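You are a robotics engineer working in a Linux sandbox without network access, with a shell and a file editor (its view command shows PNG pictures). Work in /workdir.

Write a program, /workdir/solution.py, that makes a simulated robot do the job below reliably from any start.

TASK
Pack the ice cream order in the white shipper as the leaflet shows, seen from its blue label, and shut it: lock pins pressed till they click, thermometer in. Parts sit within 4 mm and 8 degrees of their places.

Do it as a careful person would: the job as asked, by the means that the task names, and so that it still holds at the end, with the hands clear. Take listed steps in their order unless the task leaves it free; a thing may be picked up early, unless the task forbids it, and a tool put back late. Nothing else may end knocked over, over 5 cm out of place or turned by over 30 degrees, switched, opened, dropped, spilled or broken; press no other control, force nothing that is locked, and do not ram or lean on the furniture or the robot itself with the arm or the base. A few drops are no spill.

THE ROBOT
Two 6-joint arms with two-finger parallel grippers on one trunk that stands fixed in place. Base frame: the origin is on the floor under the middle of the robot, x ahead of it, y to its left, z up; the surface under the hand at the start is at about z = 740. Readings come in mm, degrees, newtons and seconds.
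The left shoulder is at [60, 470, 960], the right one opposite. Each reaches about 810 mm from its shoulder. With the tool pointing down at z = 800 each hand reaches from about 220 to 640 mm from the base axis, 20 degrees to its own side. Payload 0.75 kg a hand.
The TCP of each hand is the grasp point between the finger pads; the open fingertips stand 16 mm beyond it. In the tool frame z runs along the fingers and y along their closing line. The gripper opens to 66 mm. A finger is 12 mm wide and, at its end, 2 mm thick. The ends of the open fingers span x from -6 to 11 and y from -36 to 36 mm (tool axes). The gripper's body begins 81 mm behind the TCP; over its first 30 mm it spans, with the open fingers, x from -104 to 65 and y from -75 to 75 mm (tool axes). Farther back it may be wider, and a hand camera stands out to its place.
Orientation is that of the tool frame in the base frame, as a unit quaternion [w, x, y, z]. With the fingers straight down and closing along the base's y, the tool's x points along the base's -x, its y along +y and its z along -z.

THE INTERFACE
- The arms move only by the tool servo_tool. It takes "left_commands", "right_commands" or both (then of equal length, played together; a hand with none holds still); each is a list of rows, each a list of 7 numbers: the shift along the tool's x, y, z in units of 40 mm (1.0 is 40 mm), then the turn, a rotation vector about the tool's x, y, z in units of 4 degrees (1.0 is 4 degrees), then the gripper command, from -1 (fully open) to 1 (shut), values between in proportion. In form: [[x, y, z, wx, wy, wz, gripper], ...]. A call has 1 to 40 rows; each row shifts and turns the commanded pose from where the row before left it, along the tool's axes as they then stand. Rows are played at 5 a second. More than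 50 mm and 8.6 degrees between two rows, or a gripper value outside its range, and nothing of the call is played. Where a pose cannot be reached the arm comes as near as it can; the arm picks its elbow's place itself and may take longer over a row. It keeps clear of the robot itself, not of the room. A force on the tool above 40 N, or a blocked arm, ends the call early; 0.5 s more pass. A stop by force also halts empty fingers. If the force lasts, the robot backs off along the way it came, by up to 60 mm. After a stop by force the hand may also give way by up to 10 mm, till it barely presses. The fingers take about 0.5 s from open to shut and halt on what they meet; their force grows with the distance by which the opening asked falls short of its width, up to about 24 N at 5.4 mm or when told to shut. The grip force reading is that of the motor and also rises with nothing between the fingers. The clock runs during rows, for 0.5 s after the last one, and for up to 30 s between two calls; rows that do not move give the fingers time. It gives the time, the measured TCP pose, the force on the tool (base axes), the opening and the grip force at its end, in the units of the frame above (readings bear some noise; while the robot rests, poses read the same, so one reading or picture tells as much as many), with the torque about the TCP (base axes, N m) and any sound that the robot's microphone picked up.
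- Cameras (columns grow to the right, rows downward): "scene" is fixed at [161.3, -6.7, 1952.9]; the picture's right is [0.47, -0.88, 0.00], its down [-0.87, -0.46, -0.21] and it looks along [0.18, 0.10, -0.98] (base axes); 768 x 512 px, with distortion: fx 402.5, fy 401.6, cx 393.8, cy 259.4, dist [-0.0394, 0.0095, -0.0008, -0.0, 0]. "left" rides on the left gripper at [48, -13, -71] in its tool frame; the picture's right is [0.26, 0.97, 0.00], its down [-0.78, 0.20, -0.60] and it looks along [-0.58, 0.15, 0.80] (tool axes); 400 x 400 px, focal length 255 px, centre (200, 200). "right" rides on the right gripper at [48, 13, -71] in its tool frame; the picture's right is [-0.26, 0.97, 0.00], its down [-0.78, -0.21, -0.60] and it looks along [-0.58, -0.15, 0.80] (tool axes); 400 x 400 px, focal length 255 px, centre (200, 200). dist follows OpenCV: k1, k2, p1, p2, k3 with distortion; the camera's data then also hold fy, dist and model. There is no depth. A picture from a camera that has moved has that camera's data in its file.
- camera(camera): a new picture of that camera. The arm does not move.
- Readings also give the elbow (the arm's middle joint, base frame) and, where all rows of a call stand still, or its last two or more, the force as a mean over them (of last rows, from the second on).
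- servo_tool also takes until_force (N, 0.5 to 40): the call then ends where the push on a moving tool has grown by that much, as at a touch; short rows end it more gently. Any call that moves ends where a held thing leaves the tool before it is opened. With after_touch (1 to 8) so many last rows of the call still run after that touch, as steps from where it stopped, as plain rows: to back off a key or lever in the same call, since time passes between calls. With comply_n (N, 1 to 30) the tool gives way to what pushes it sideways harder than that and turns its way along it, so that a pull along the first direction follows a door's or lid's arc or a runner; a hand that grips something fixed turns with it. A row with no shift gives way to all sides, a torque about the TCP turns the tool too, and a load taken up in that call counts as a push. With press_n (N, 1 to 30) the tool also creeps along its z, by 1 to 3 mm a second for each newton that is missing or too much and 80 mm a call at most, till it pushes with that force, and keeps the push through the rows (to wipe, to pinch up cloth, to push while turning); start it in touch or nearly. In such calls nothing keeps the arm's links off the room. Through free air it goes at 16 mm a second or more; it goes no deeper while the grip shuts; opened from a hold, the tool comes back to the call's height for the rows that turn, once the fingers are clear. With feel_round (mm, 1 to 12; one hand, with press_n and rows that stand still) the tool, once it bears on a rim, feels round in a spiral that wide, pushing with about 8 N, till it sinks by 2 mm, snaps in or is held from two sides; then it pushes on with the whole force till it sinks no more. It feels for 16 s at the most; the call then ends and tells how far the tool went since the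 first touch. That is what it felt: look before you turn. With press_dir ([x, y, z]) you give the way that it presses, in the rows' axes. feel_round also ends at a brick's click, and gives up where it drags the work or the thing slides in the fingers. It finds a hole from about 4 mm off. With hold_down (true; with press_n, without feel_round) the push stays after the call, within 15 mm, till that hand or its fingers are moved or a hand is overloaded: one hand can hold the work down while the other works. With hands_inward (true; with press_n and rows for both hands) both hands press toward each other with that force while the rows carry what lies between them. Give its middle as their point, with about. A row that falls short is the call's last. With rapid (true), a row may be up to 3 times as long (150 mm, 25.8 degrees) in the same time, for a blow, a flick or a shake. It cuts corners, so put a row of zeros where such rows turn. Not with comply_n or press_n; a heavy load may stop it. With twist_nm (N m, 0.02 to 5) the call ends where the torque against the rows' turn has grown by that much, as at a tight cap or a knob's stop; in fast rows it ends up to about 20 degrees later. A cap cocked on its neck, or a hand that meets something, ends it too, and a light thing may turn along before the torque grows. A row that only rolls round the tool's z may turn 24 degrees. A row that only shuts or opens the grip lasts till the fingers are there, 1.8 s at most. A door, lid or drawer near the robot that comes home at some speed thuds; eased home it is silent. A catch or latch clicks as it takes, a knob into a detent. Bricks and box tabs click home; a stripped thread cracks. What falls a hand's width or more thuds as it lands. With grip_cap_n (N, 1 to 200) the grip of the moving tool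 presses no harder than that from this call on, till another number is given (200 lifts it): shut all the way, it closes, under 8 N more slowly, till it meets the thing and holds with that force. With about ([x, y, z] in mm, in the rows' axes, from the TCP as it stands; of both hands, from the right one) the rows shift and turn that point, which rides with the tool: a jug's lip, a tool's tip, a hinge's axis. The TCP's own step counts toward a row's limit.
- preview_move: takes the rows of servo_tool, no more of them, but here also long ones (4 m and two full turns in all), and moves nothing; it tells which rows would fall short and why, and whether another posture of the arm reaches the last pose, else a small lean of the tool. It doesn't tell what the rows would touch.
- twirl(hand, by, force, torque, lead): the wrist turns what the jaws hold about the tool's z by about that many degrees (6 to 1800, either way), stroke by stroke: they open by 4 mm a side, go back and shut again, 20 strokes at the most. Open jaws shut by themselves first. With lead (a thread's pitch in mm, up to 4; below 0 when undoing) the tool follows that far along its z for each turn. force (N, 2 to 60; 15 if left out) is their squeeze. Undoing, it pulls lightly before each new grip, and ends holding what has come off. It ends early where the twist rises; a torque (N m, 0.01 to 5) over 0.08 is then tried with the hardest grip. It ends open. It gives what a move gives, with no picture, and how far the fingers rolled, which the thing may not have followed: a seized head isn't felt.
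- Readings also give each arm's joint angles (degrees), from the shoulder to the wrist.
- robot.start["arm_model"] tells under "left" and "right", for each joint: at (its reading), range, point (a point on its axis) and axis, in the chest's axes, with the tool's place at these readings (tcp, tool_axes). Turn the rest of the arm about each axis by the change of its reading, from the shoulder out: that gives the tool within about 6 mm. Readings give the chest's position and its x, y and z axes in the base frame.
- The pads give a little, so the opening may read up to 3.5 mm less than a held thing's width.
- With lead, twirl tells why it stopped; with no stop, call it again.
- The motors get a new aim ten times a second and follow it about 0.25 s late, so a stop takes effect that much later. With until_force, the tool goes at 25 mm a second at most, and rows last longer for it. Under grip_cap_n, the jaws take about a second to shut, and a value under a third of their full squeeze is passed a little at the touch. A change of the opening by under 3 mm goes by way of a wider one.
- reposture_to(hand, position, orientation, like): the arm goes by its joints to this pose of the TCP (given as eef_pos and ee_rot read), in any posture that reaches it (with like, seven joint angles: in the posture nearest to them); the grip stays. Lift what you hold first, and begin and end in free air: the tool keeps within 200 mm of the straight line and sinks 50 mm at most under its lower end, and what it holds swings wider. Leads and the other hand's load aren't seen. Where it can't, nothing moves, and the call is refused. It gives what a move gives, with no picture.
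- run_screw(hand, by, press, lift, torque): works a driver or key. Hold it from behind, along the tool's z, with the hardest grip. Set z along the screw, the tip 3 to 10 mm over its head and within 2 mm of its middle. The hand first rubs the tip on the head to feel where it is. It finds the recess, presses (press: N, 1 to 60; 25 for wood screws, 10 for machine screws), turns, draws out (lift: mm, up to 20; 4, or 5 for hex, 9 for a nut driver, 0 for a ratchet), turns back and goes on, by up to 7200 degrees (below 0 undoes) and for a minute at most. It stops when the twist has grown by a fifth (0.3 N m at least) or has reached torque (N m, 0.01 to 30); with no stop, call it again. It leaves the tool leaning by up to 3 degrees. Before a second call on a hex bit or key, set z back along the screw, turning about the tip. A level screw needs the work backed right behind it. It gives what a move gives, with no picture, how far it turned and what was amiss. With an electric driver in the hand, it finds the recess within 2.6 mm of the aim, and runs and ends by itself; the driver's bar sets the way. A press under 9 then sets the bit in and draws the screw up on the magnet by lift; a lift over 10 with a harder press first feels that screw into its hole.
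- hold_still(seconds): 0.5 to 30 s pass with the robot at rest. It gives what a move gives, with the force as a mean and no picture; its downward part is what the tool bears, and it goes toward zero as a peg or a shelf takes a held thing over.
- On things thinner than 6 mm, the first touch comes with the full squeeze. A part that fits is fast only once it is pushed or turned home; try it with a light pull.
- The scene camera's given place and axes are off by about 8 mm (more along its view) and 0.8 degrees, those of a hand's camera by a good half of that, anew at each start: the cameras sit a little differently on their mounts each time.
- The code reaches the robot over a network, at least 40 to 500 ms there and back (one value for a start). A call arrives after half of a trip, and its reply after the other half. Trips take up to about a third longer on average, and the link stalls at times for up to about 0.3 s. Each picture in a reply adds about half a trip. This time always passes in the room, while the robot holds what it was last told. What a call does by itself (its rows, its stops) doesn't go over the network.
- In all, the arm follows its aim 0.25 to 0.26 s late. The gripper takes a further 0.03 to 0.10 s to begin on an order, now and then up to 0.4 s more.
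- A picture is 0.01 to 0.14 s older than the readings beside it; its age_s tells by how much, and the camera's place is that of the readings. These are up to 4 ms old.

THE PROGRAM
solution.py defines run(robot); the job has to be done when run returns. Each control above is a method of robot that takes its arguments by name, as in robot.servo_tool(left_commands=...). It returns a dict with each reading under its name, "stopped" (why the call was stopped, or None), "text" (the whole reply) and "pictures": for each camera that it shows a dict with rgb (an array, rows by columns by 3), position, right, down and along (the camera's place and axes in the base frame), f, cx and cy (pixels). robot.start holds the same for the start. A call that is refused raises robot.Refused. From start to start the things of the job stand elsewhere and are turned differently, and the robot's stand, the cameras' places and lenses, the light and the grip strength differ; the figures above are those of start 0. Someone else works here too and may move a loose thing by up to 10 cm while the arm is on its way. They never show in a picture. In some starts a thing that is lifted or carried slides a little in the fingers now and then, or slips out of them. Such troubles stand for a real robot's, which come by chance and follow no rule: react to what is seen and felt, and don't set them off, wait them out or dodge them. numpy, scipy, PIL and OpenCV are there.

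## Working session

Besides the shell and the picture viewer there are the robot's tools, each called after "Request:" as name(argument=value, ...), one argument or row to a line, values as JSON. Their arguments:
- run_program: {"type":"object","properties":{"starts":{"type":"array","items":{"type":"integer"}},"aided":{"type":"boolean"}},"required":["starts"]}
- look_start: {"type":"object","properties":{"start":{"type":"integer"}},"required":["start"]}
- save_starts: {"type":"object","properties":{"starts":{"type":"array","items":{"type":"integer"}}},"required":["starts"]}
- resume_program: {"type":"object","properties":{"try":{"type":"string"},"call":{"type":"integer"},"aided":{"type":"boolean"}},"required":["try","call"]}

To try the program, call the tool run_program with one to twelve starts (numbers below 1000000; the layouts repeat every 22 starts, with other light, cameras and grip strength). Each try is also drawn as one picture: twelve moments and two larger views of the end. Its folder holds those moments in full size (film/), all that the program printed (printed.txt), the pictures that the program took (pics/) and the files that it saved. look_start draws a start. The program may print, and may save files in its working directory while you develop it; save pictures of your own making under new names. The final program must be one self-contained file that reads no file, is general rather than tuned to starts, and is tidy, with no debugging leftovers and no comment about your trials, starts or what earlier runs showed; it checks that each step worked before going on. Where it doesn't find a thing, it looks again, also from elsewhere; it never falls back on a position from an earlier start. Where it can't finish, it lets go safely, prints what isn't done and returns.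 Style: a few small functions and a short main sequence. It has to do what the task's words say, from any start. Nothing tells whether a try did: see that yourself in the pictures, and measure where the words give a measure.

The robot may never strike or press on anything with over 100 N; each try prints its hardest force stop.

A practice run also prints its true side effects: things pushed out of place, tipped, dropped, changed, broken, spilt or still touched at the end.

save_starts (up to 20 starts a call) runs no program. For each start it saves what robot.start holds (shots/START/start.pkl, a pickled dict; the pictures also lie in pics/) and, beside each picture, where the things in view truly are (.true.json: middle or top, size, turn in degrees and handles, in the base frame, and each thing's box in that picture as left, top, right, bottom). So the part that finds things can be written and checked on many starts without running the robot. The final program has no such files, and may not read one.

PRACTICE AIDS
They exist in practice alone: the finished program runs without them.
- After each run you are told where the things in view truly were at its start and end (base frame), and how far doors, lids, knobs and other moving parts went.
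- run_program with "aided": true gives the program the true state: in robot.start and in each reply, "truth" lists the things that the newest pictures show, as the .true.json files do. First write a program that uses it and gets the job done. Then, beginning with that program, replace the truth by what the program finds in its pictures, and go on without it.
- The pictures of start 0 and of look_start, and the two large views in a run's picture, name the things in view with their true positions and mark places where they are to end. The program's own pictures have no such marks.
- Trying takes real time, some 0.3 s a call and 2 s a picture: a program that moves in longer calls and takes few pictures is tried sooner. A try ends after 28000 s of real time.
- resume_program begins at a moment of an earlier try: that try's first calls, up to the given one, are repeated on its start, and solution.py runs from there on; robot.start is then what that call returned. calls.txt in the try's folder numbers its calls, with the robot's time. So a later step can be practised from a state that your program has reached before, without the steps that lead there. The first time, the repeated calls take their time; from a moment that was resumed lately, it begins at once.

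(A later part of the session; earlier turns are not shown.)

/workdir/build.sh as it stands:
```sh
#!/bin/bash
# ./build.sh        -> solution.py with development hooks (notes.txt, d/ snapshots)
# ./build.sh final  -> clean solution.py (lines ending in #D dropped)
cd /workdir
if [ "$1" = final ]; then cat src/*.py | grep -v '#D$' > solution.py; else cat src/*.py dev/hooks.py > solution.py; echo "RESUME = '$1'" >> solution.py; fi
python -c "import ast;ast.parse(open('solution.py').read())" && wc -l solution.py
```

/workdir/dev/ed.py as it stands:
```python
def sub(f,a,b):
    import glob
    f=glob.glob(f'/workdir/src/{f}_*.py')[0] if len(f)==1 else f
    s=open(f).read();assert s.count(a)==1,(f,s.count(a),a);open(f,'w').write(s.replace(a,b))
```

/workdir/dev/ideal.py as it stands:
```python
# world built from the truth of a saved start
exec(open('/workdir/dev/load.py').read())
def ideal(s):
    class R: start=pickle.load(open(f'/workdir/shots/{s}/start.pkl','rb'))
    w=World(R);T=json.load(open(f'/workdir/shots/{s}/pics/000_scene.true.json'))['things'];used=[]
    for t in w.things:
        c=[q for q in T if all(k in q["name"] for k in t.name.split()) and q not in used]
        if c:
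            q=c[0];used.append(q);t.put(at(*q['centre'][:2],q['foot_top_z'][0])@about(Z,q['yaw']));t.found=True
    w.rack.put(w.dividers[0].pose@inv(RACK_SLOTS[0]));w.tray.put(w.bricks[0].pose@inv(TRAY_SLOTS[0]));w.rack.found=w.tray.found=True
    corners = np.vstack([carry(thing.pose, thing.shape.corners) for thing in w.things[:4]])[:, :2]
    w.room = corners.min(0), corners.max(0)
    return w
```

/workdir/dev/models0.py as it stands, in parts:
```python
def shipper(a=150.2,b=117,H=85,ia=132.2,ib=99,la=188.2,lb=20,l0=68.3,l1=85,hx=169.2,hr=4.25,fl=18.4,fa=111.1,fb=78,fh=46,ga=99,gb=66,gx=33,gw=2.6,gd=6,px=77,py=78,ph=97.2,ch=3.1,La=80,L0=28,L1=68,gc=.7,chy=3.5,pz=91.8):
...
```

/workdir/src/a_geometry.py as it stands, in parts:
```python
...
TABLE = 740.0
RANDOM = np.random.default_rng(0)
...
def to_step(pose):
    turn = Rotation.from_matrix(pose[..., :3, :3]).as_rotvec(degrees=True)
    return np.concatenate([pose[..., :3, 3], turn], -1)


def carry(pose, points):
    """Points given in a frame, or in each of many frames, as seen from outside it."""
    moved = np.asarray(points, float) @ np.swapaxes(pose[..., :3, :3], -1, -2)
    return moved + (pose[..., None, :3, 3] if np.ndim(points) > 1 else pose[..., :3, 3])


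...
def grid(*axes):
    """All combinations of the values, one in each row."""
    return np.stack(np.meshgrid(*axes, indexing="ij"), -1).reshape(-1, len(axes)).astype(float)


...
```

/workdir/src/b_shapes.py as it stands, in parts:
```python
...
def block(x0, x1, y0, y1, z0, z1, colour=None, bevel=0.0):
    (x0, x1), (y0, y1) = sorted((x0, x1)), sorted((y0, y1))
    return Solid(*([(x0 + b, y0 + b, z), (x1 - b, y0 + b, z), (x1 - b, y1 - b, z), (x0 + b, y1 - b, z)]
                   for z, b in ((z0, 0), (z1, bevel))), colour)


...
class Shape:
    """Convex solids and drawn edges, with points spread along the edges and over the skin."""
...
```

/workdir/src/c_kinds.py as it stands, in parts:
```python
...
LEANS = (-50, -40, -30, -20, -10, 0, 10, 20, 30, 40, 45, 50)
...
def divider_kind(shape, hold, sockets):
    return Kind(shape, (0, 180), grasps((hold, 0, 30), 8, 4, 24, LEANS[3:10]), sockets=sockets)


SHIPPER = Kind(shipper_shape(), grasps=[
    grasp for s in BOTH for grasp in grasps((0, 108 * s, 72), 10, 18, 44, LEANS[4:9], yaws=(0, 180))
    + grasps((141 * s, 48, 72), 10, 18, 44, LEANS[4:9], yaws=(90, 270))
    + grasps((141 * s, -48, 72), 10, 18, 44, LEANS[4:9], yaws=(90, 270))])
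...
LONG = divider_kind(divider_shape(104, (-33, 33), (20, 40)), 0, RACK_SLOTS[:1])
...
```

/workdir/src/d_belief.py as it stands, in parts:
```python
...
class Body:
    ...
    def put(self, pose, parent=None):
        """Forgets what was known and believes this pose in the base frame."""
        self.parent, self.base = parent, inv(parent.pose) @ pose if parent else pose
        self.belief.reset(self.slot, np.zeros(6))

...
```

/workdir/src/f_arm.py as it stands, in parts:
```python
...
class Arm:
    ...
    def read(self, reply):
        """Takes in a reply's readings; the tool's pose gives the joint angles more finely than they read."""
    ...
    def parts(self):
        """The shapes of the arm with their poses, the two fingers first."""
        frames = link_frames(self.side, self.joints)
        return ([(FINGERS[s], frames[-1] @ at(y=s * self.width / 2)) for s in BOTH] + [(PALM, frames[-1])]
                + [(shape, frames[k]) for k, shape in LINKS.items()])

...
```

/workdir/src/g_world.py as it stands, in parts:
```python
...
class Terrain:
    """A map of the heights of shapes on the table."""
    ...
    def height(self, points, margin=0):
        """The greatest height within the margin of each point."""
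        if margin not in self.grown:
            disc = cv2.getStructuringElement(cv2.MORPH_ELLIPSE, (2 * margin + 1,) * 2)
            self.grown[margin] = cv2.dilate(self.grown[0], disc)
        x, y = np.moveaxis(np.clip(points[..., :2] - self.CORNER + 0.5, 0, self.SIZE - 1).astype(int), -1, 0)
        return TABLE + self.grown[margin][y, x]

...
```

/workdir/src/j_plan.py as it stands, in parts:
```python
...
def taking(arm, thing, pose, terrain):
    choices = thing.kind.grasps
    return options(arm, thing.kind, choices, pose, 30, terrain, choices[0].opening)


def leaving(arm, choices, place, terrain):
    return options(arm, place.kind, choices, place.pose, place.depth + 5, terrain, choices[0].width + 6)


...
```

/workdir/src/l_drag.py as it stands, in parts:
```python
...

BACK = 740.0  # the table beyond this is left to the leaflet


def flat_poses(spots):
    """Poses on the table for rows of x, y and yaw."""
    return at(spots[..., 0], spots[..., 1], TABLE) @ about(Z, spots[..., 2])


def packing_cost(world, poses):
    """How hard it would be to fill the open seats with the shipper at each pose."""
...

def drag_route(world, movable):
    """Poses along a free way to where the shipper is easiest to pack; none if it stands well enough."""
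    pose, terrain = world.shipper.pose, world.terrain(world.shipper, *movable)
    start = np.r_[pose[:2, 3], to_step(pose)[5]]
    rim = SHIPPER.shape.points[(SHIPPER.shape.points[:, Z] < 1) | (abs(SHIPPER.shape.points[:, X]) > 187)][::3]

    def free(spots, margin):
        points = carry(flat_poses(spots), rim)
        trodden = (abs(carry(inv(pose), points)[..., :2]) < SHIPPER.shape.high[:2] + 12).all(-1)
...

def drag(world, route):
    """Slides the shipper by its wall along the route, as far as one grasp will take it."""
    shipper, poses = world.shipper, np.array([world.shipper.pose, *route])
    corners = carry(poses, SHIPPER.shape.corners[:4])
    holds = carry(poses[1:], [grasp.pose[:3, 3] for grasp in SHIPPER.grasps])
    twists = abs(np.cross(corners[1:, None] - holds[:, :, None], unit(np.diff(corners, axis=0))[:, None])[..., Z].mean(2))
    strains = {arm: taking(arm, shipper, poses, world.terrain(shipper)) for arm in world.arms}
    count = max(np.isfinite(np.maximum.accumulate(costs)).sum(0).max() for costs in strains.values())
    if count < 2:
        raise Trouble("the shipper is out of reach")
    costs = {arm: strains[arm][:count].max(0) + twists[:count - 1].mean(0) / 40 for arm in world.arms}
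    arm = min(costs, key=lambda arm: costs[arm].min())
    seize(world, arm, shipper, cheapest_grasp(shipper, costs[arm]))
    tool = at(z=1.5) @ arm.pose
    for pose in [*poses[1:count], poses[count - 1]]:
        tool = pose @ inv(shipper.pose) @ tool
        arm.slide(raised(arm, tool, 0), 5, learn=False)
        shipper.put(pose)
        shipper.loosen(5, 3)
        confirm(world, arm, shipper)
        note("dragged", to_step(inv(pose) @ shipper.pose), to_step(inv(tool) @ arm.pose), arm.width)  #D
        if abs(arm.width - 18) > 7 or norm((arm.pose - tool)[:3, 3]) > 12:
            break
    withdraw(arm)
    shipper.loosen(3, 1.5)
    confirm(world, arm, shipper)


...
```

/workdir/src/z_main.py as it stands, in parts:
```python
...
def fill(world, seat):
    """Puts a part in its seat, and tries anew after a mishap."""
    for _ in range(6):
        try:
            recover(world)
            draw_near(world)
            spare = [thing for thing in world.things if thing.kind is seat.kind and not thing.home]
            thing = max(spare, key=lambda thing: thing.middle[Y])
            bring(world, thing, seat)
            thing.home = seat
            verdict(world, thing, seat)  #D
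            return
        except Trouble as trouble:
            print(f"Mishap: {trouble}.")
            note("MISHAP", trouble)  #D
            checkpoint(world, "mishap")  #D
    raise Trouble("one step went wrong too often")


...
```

```bash
cd /workdir && python - <<'EOF'
exec(open('dev/ed.py').read())
s=open('src/l_drag.py').read()
a=s.index('def drag_route');b=s.index('def drag(')
s=s[:a]+'''def cheapest_spot(seed, free, cost):
    """The cheapest free spot about a seed, found by drawing ever closer samples."""
    spots = seed[None]
    for spread in ([90, 90, 15], [25, 25, 6], [8, 12, 3], [3, 6, 1]):
        tries = np.vstack([spots, spots[RANDOM.integers(len(spots), size=8000)] + RANDOM.normal(0, spread, (8000, 3))])
        tries = tries[free(tries, 5)][:300]
        spots = tries[np.argsort(cost(tries))[:6]] if len(tries) else spots
    return spots[0]


def drag_route(world, movable):
    """Poses along a free way to where the shipper is easiest to pack; none if it stands well enough."""
    pose, first = world.shipper.pose, world.dividers[0]
    terrain = Terrain(world.parts(world.shipper, *movable) + [(FINGER_ROOM, first.pose)] * (not first.home))
    start = np.r_[pose[:2, 3], to_step(pose)[5]]

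    def free(spots, margin):
        points = carry(flat_poses(spots), FOOTPRINT)
        trodden = (abs(carry(inv(pose), points)[..., :2]) < SHIPPER.shape.high[:2] + 20).all(-1)
        allowed = (points[..., X] > world.room[0][X]) & (points[..., X] < BACK) & (points[..., Y] < world.room[1][Y])
        return ((terrain.height(points, margin) == TABLE) & (trodden | allowed)).all(-1)

    def cost(spots):
        return packing_cost(world, flat_poses(spots)) + norm((spots - start) / [150, 150, 60], axis=1)

    goals = np.array([cheapest_spot(start + [0, 0, turn], free, cost) for turn in (0, -90, 90)])
    gains = cost(start[None]) - cost(goals)
    note("berth", start, cost(start[None]), goals[gains.argmax()], gains)  #D
    nudges = np.array(sorted(grid(range(-80, 81, 4), range(-80, 81, 4), [0]), key=norm))
    for goal in goals[np.argsort(-gains)[:(gains > 2).sum()]]:
        spots = np.linspace(start, goal, int(norm((goal - start) / [20, 20, 6])) + 2)[1:-1]
        fitting = free(spots[:, None] + nudges, 7)
        spots = np.vstack([start, spots + nudges[fitting.argmax(1)], goal])
        if fitting.any(1).all() and free(goal, 5) and abs(np.diff(spots, axis=0)).max() < 40:
            return list(flat_poses(spots[1:]))
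    return []


'''+s[b:]
s=s.replace('''BACK = 740.0  # the table beyond this is left to the leaflet
''','''BACK = 740.0  # the table beyond this is left to the leaflet
FOOTPRINT = SHIPPER.shape.points[(SHIPPER.shape.points[:, Z] < 1) | (abs(SHIPPER.shape.points[:, X]) > 187)][::3]
FINGER_ROOM = Shape([block(-25, 25, -40, 40, 0, 90)])
''')
open('src/l_drag.py','w').write(s)
sub('z','''            thing.home = seat
''','''            thing.home = seat
            if seat.kind is LONG:
                world.berth = None
''')
sub('c','8, 4, 24, LEANS','8, 4, 20, LEANS')
EOF
cat > dev/tdrag.py <<'EOF'
exec(open('/workdir/dev/ideal.py').read())
def note(*a): pass
for s in map(int,sys.argv[1:] or range(22)):
    w=ideal(s);print(s,end=' ')
    for k in range(2):
        r=drag_route(w,w.cups+w.pins+[w.thermometer])
        if r: w.shipper.put(r[-1]);print(len(r),to_step(r[-1])[[0,1,5]].round(),end=' ')
        ter=w.terrain(w.thermometer);d=w.dividers[0]
        print('long %.1f'%taking(w.left,d,d.pose,w.terrain(d)).min(),'worst seat %.1f'%max([min(leaving(a,p.kind.grasps,p,ter).min() for a in w.arms) for p in w.seats[:-1]]),end=' | ')
        d.home=w.seats[0]
    print('lid %.1f'%taking(w.left,w.lid,w.lid.pose,w.terrain(w.lid)).min())
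EOF
(python dev/tdrag.py 0 1 3 4 5 > tmp/1.txt & python dev/tdrag.py 10 15 16 19 20 > tmp/2.txt; wait; cat tmp/1.txt tmp/2.txt)
```

```text
0 3 [520. 191. -88.] long 0.1 worst seat 1.2 | long 0.1 worst seat 1.2 | lid 0.3
1 15 [576. 233. -81.] long 0.1 worst seat 2.8 | long 0.1 worst seat 2.8 | lid 0.0
3 16 [517. 236. -85.] long 0.1 worst seat 0.6 | long 0.1 worst seat 0.6 | lid 0.0
4 16 [568. 274.  96.] long 0.1 worst seat 2.4 | long 0.1 worst seat 2.4 | lid 0.0
5 3 [574. 232. -82.] long 0.1 worst seat 2.9 | long 0.1 worst seat 2.9 | lid 0.0
10 2 [520. 180. -89.] long 0.1 worst seat 1.4 | long 0.1 worst seat 1.4 | lid 0.0
15 16 [578. 304. -78.] long 0.1 worst seat 1.9 | long 0.1 worst seat 1.9 | lid 0.0
16 3 [521.  94. -85.] long 0.1 worst seat 2.3 | long 0.1 worst seat 2.3 | lid 0.3
19 4 [571. 260. -83.] long 0.1 worst seat 2.6 | long 0.1 worst seat 2.6 | lid 0.0
20 15 [578. 305. -78.] long 0.1 worst seat 1.9 | long 0.1 worst seat 1.9 | lid 0.1
```

```bash
cd /workdir && python - <<'EOF'
exec(open('dev/ed.py').read())
sub('z','''            if seat.kind is LONG:
                world.berth = None
''','')
EOF
./build.sh; df -h /workdir | tail -1; du -sh runs
```

```text
1866 solution.py
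/dev/vda        252G  2.8G   79G   4% /
913M	runs
```

Request:
run_program(
  starts=[0,1,4,5,12,16],
  aided=true,
)

```text
start 0: the program ran to its end; ended at 2238 s after 1059 calls; force stops 1, the hardest at 40 N; side effects: none; picture: runs/017_start0/film.png
truly, at the start (base frame, mm): insulated shipper middle [557.0, 171.0, 788.0], turned -91.0 degrees; shipper lid middle [493.0, 574.0, 768.0], turned -90.0 degrees; slim ice brick middle [549.0, -90.0, 789.0], turned 0.0 degrees; slim ice brick middle [549.0, -140.0, 789.0], turned 0.0 degrees; slim ice brick middle [549.0, -190.0, 789.0], turned 0.0 degrees; slim ice brick middle [549.0, -240.0, 789.0], turned 0.0 degrees; strawberry ice cream cup middle [334.0, -208.0, 774.0], turned -112.0 degrees; strawberry ice cream cup middle [498.0, -360.0, 766.0], turned 93.0 degrees; chocolate ice cream cup middle [298.0, -307.0, 766.0], turned 148.0 degrees; chocolate ice cream cup middle [406.0, -78.0, 774.0], turned 87.0 degrees; pistachio ice cream cup middle [328.0, -93.0, 774.0], turned -99.0 degrees; pistachio ice cream cup middle [392.0, -347.0, 766.0], turned -18.0 degrees; long card divider middle [356.0, 190.0, 768.0], turned -90.0 degrees; short card divider middle [314.0, 268.0, 768.0], turned -90.0 degrees; short card divider middle [314.0, 112.0, 768.0], turned -90.0 degrees; dial thermometer middle [359.0, 322.0, 778.0], turned -90.0 degrees
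truly, at the end (base frame, mm): insulated shipper middle [521.0, 194.0, 788.0], turned -83.0 degrees; shipper lid middle [493.0, 574.0, 768.0], turned -90.0 degrees; slim ice brick middle [610.0, 205.0, 799.0], turned 97.0 degrees; slim ice brick middle [433.0, 184.0, 799.0], turned 97.0 degrees; slim ice brick middle [332.0, -154.0, 763.0], turned 116.0 degrees; slim ice brick middle [549.0, -240.0, 789.0], turned 0.0 degrees; strawberry ice cream cup middle [547.0, 263.0, 784.0], turned 112.0 degrees; strawberry ice cream cup middle [480.0, 257.0, 784.0], turned -179.0 degrees; chocolate ice cream cup middle [487.0, 191.0, 784.0], turned 150.0 degrees; chocolate ice cream cup middle [554.0, 198.0, 784.0], turned 83.0 degrees; pistachio ice cream cup middle [561.0, 132.0, 784.0], turned -68.0 degrees; pistachio ice cream cup middle [498.0, 124.0, 784.0], turned -61.0 degrees; long card divider middle [521.0, 194.0, 778.0], turned -83.0 degrees; short card divider middle [525.0, 161.0, 778.0], turned -173.0 degrees; short card divider middle [517.0, 227.0, 778.0], turned 7.0 degrees; dial thermometer middle [359.0, 322.0, 778.0], turned -90.0 degrees
Mishap: the chocolate cup has moved.
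Mishap: the right arm stopped early: stopped in row 10 (right hand): the held thing left the tool; the commanded pose is now the measured one.
Mishap: the ice brick is not in the hand.
Mishap: the left arm stopped early: stopped in row 13 (left hand): the force on the tool passed its limit at 40 N (the readings are from after the stop); the commanded pose is now the measured one.
Mishap: something is in the left hand's way.
Mishap: the left arm stopped early: stopped in row 14 (left hand): the held thing left the tool; the commanded pose is now the measured one.
Mishap: the ice brick is not in the hand.
Mishap: the ice brick is not to be found.
Mishap: the ice brick is not to be found.
Mishap: the ice brick has moved.
Mishap: the ice brick has moved.
one step went wrong too often

start 1: the program ran to its end; ended at 187 s after 63 calls; force stops 0; side effects: none; picture: runs/017_start1/film.png
truly, at the start (base frame, mm): insulated shipper middle [669.0, 174.0, 788.0], turned 0.0 degrees; shipper lid middle [477.0, 559.0, 768.0], turned 172.0 degrees; slim ice brick middle [599.0, -40.0, 789.0], turned 0.0 degrees; slim ice brick middle [599.0, -90.0, 789.0], turned 0.0 degrees; slim ice brick middle [599.0, -140.0, 789.0], turned 0.0 degrees; slim ice brick middle [599.0, -190.0, 789.0], turned 0.0 degrees; strawberry ice cream cup middle [373.0, -178.0, 774.0], turned -26.0 degrees; strawberry ice cream cup middle [462.0, -146.0, 774.0], turned -175.0 degrees; chocolate ice cream cup middle [561.0, -291.0, 766.0], turned -83.0 degrees; chocolate ice cream cup middle [469.0, -40.0, 774.0], turned -90.0 degrees; pistachio ice cream cup middle [391.0, -40.0, 774.0], turned -40.0 degrees; pistachio ice cream cup middle [472.0, -315.0, 766.0],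 turned -87.0 degrees; long card divider middle [406.0, 240.0, 768.0], turned -90.0 degrees; short card divider middle [364.0, 318.0, 768.0], turned -90.0 degrees; short card divider middle [364.0, 162.0, 768.0], turned -90.0 degrees; dial thermometer middle [331.0, 297.0, 760.0], turned -90.0 degrees
truly, at the end (base frame, mm): insulated shipper middle [669.0, 174.0, 788.0], turned 0.0 degrees; shipper lid middle [477.0, 559.0, 768.0], turned 172.0 degrees; slim ice brick middle [599.0, -40.0, 789.0], turned 0.0 degrees; slim ice brick middle [599.0, -90.0, 789.0], turned 0.0 degrees; slim ice brick middle [599.0, -140.0, 789.0], turned 0.0 degrees; slim ice brick middle [599.0, -190.0, 789.0], turned 0.0 degrees; strawberry ice cream cup middle [373.0, -178.0, 774.0], turned -26.0 degrees; strawberry ice cream cup middle [462.0, -146.0, 774.0], turned -175.0 degrees; chocolate ice cream cup middle [561.0, -291.0, 766.0], turned -83.0 degrees; chocolate ice cream cup middle [469.0, -40.0, 774.0], turned -90.0 degrees; pistachio ice cream cup middle [391.0, -40.0, 774.0], turned -40.0 degrees; pistachio ice cream cup middle [472.0, -315.0, 766.0], turned -87.0 degrees; long card divider middle [406.0, 240.0, 768.0], turned -90.0 degrees; short card divider middle [364.0, 318.0, 768.0], turned -90.0 degrees; short card divider middle [364.0, 162.0, 768.0], turned -90.0 degrees; dial thermometer middle [331.0, 297.0, 760.0], turned -90.0 degrees
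the shipper's label is not to be seen

start 4: the program ran to its end; ended at 2173 s after 999 calls; force stops 0; side effects: none; picture: runs/017_start4/film.png
truly, at the start (base frame, mm): insulated shipper middle [700.0, 170.0, 788.0], turned 172.0 degrees; shipper lid middle [506.0, 587.0, 768.0], turned 0.0 degrees; slim ice brick middle [599.0, -40.0, 789.0], turned 0.0 degrees; slim ice brick middle [599.0, -90.0, 789.0], turned 0.0 degrees; slim ice brick middle [599.0, -140.0, 789.0], turned 0.0 degrees; slim ice brick middle [599.0, -190.0, 789.0], turned 0.0 degrees; strawberry ice cream cup middle [391.0, -115.0, 774.0], turned -90.0 degrees; strawberry ice cream cup middle [625.0, -317.0, 766.0], turned 143.0 degrees; chocolate ice cream cup middle [490.0, -321.0, 766.0], turned -71.0 degrees; chocolate ice cream cup middle [355.0, -295.0, 766.0], turned 24.0 degrees; pistachio ice cream cup middle [391.0, -40.0, 774.0], turned -40.0 degrees; pistachio ice cream cup middle [472.0, -170.0, 774.0], turned -118.0 degrees; long card divider middle [406.0, 240.0, 768.0], turned -90.0 degrees; short card divider middle [364.0, 318.0, 768.0], turned -90.0 degrees; short card divider middle [364.0, 162.0, 768.0], turned -90.0 degrees; dial thermometer middle [551.0, 331.0, 769.0], turned -19.0 degrees
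truly, at the end (base frame, mm): insulated shipper middle [561.0, 226.0, 796.0], turned 104.0 degrees; shipper lid middle [566.0, 226.0, 860.0], turned -76.0 degrees; dial thermometer middle [685.0, 441.0, 769.0], turned -46.0 degrees; lock pin middle [361.0, 74.0, 758.0], turned -21.0 degrees; lock pin middle [317.0, 7.0, 763.0], turned -48.0 degrees; teal t-shirt middle [511.0, -519.0, 784.0], its own corners (two of the hem, then the upper outer ends) [[523.0, -588.0, 741.0], [519.0, -378.0, 749.0], [573.0, -465.0, 741.0], [562.0, -504.0, 741.0]], the middle of its top edge [584.0, -449.0, 741.0], 14% lying open; narrow tray middle [384.0, 215.0, 767.0], turned -87.0 degrees
Mishap: the chocolate cup has moved.
Mishap: the pistachio cup does not go in.
Mishap: the pistachio cup has moved.
Mishap: the left arm stopped early: stopped in row 9 (left hand): the arm was blocked; the commanded pose is now the measured one.
Mishap: the left arm stopped early: stopped in row 10 (left hand): the arm was blocked; the commanded pose is now the measured one.
Mishap: the lock pin has moved.
Mishap: the lock pin cannot be grasped as it lies.
Mishap: the lock pin cannot be grasped as it lies.
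Mishap: the lock pin cannot be grasped as it lies.
one step went wrong too often

start 5: the program ran to its end; ended at 2371 s after 1092 calls; force stops 0; side effects: none; picture: runs/017_start5/film.png
truly, at the start (base frame, mm): insulated shipper middle [590.0, 214.0, 788.0], turned -92.0 degrees; shipper lid middle [509.0, 544.0, 768.0], turned 0.0 degrees; slim ice brick middle [599.0, -40.0, 789.0], turned 0.0 degrees; slim ice brick middle [599.0, -90.0, 789.0], turned 0.0 degrees; slim ice brick middle [599.0, -140.0, 789.0], turned 0.0 degrees; slim ice brick middle [599.0, -190.0, 789.0], turned 0.0 degrees; strawberry ice cream cup middle [391.0, -115.0, 774.0], turned -90.0 degrees; strawberry ice cream cup middle [469.0, -190.0, 774.0], turned -115.0 degrees; chocolate ice cream cup middle [381.0, -314.0, 766.0], turned 72.0 degrees; chocolate ice cream cup middle [571.0, -293.0, 766.0], turned 65.0 degrees; pistachio ice cream cup middle [391.0, -40.0, 774.0], turned -40.0 degrees; pistachio ice cream cup middle [469.0, -115.0, 774.0], turned -65.0 degrees; long card divider middle [406.0, 240.0, 768.0], turned -90.0 degrees; short card divider middle [364.0, 318.0, 768.0], turned -90.0 degrees; short card divider middle [364.0, 162.0, 768.0], turned -90.0 degrees; dial thermometer middle [306.0, 399.0, 769.0], turned -163.0 degrees
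truly, at the end (base frame, mm): insulated shipper middle [567.0, 236.0, 788.0], turned -82.0 degrees; shipper lid middle [567.0, 236.0, 853.0], turned -82.0 degrees; dial thermometer middle [306.0, 399.0, 769.0], turned -163.0 degrees; lock pin middle [590.0, 69.0, 834.0], turned 61.0 degrees; lock pin middle [372.0, 81.0, 771.0], turned 63.0 degrees; teal t-shirt middle [511.0, -519.0, 784.0], its own corners (two of the hem, then the upper outer ends) [[523.0, -588.0, 741.0], [519.0, -378.0, 749.0], [572.0, -465.0, 741.0], [562.0, -504.0, 741.0]], the middle of its top edge [584.0, -449.0, 741.0], 14% lying open; narrow tray middle [375.0, 204.0, 767.0], turned -91.0 degrees; frozen goods tray middle [516.0, -115.0, 751.0], turned -90.0 degrees
Mishap: something is in the left hand's way.
Mishap: the strawberry cup has moved.
Mishap: something is in the left hand's way.
Mishap: the right arm stopped early: stopped in row 13 (right hand): the arm was blocked; the commanded pose is now the measured one.
Mishap: the right arm stopped early: stopped in row 8 (right hand): the arm was blocked; the commanded pose is now the measured one.
Mishap: something is in the right hand's way.
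Mishap: something is in the left hand's way.
Mishap: the lock pin has moved.
Mishap: the lock pin cannot be grasped as it lies.
Mishap: the lock pin cannot be grasped as it lies.
Mishap: the lock pin cannot be grasped as it lies.
Mishap: the lock pin cannot be grasped as it lies.
Mishap: the lock pin cannot be grasped as it lies.
one step went wrong too often

start 12: the program ran to its end; ended at 1590 s after 795 calls; force stops 1, the hardest at 40 N; side effects: none; picture: runs/017_start12/film.png
truly, at the start (base frame, mm): insulated shipper middle [590.0, 318.0, 788.0], turned -93.0 degrees; shipper lid middle [522.0, 734.0, 768.0], turned -4.0 degrees; slim ice brick middle [599.0, 60.0, 789.0], turned 0.0 degrees; slim ice brick middle [599.0, 10.0, 789.0], turned 0.0 degrees; slim ice brick middle [599.0, -40.0, 789.0], turned 0.0 degrees; slim ice brick middle [599.0, -90.0, 789.0], turned 0.0 degrees; strawberry ice cream cup middle [391.0, -15.0, 774.0], turned -90.0 degrees; strawberry ice cream cup middle [469.0, -90.0, 774.0], turned -115.0 degrees; chocolate ice cream cup middle [391.0, -90.0, 774.0], turned -65.0 degrees; chocolate ice cream cup middle [564.0, -222.0, 766.0], turned -60.0 degrees; pistachio ice cream cup middle [391.0, 60.0, 774.0], turned -40.0 degrees; pistachio ice cream cup middle [469.0, -15.0, 774.0], turned -65.0 degrees; long card divider middle [406.0, 340.0, 768.0], turned -90.0 degrees; short card divider middle [364.0, 418.0, 768.0], turned -90.0 degrees; short card divider middle [364.0, 262.0, 768.0], turned -90.0 degrees; dial thermometer middle [497.0, 587.0, 769.0], turned -122.0 degrees
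truly, at the end (base frame, mm): insulated shipper middle [581.0, 337.0, 788.0], turned -82.0 degrees; shipper lid middle [580.0, 338.0, 853.0], turned -82.0 degrees; dial thermometer middle [497.0, 587.0, 769.0], turned -122.0 degrees; lock pin middle [347.0, 237.0, 763.0], turned -177.0 degrees; lock pin middle [449.0, -203.0, 763.0], turned -9.0 degrees; narrow tray middle [382.0, 320.0, 767.0], turned -90.0 degrees; teal t-shirt middle [511.0, -419.0, 784.0], its own corners (two of the hem, then the upper outer ends) [[523.0, -488.0, 741.0], [519.0, -278.0, 749.0], [572.0, -365.0, 741.0], [562.0, -404.0, 741.0]], the middle of its top edge [584.0, -349.0, 741.0], 14% lying open
Mishap: the shipper has moved.
Mishap: something is in the left hand's way.
Mishap: the left arm stopped early: stopped in row 4 (left hand): the force on the tool passed its limit at 40 N (the readings are from after the stop); the commanded pose is now the measured one.
Mishap: the lock pin has moved.
Mishap: the lock pin is not in the hand.
Mishap: the left arm stopped early: out of reach.
Mishap: the left arm stopped early: out of reach.
Mishap: the left arm stopped early: out of reach.
one step went wrong too often

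start 16: the program ran to its end; ended at 623 s after 295 calls; force stops 0; side effects: none; picture: runs/017_start16/film.png
truly, at the start (base frame, mm): insulated shipper middle [531.0, 62.0, 788.0], turned -94.0 degrees; shipper lid middle [498.0, 476.0, 768.0], turned -83.0 degrees; slim ice brick middle [549.0, -190.0, 789.0], turned 0.0 degrees; slim ice brick middle [549.0, -240.0, 789.0], turned 0.0 degrees; slim ice brick middle [549.0, -290.0, 789.0], turned 0.0 degrees; slim ice brick middle [549.0, -340.0, 789.0], turned 0.0 degrees; strawberry ice cream cup middle [341.0, -265.0, 774.0], turned -90.0 degrees; strawberry ice cream cup middle [428.0, -452.0, 766.0], turned 123.0 degrees; chocolate ice cream cup middle [520.0, -427.0, 766.0], turned -70.0 degrees; chocolate ice cream cup middle [419.0, -190.0, 774.0], turned -90.0 degrees; pistachio ice cream cup middle [341.0, -190.0, 774.0], turned -40.0 degrees; pistachio ice cream cup middle [322.0, -463.0, 766.0], turned -97.0 degrees; long card divider middle [356.0, 90.0, 768.0], turned -90.0 degrees; short card divider middle [314.0, 168.0, 768.0], turned -90.0 degrees; short card divider middle [314.0, 12.0, 768.0], turned -90.0 degrees; dial thermometer middle [259.0, 119.0, 769.0], turned -170.0 degrees
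truly, at the end (base frame, mm): insulated shipper middle [526.0, 98.0, 788.0], turned -83.0 degrees; shipper lid middle [498.0, 476.0, 768.0], turned -83.0 degrees; slim ice brick middle [549.0, -190.0, 789.0], turned 0.0 degrees; slim ice brick middle [549.0, -240.0, 789.0], turned 0.0 degrees; slim ice brick middle [549.0, -290.0, 789.0], turned 0.0 degrees; slim ice brick middle [549.0, -340.0, 789.0], turned 0.0 degrees; strawberry ice cream cup middle [341.0, -265.0, 774.0], turned -90.0 degrees; strawberry ice cream cup middle [428.0, -452.0, 766.0], turned 123.0 degrees; chocolate ice cream cup middle [520.0, -427.0, 766.0], turned -70.0 degrees; chocolate ice cream cup middle [419.0, -190.0, 774.0], turned -90.0 degrees; pistachio ice cream cup middle [341.0, -190.0, 774.0], turned -40.0 degrees; pistachio ice cream cup middle [322.0, -463.0, 766.0], turned -97.0 degrees; long card divider middle [526.0, 98.0, 778.0], turned -83.0 degrees; short card divider middle [530.0, 64.0, 778.0], turned 7.0 degrees; short card divider middle [523.0, 130.0, 778.0], turned 7.0 degrees; dial thermometer middle [259.0, 119.0, 769.0], turned -170.0 degrees
Mishap: the shipper has moved.
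Mishap: the shipper has moved.
Mishap: the strawberry cup cannot be grasped as it lies.
Mishap: the strawberry cup cannot be grasped as it lies.
Mishap: the strawberry cup cannot be grasped as it lies.
Mishap: the strawberry cup cannot be grasped as it lies.
Mishap: the strawberry cup cannot be grasped as it lies.
Mishap: the strawberry cup cannot be grasped as it lies.
one step went wrong too often
```

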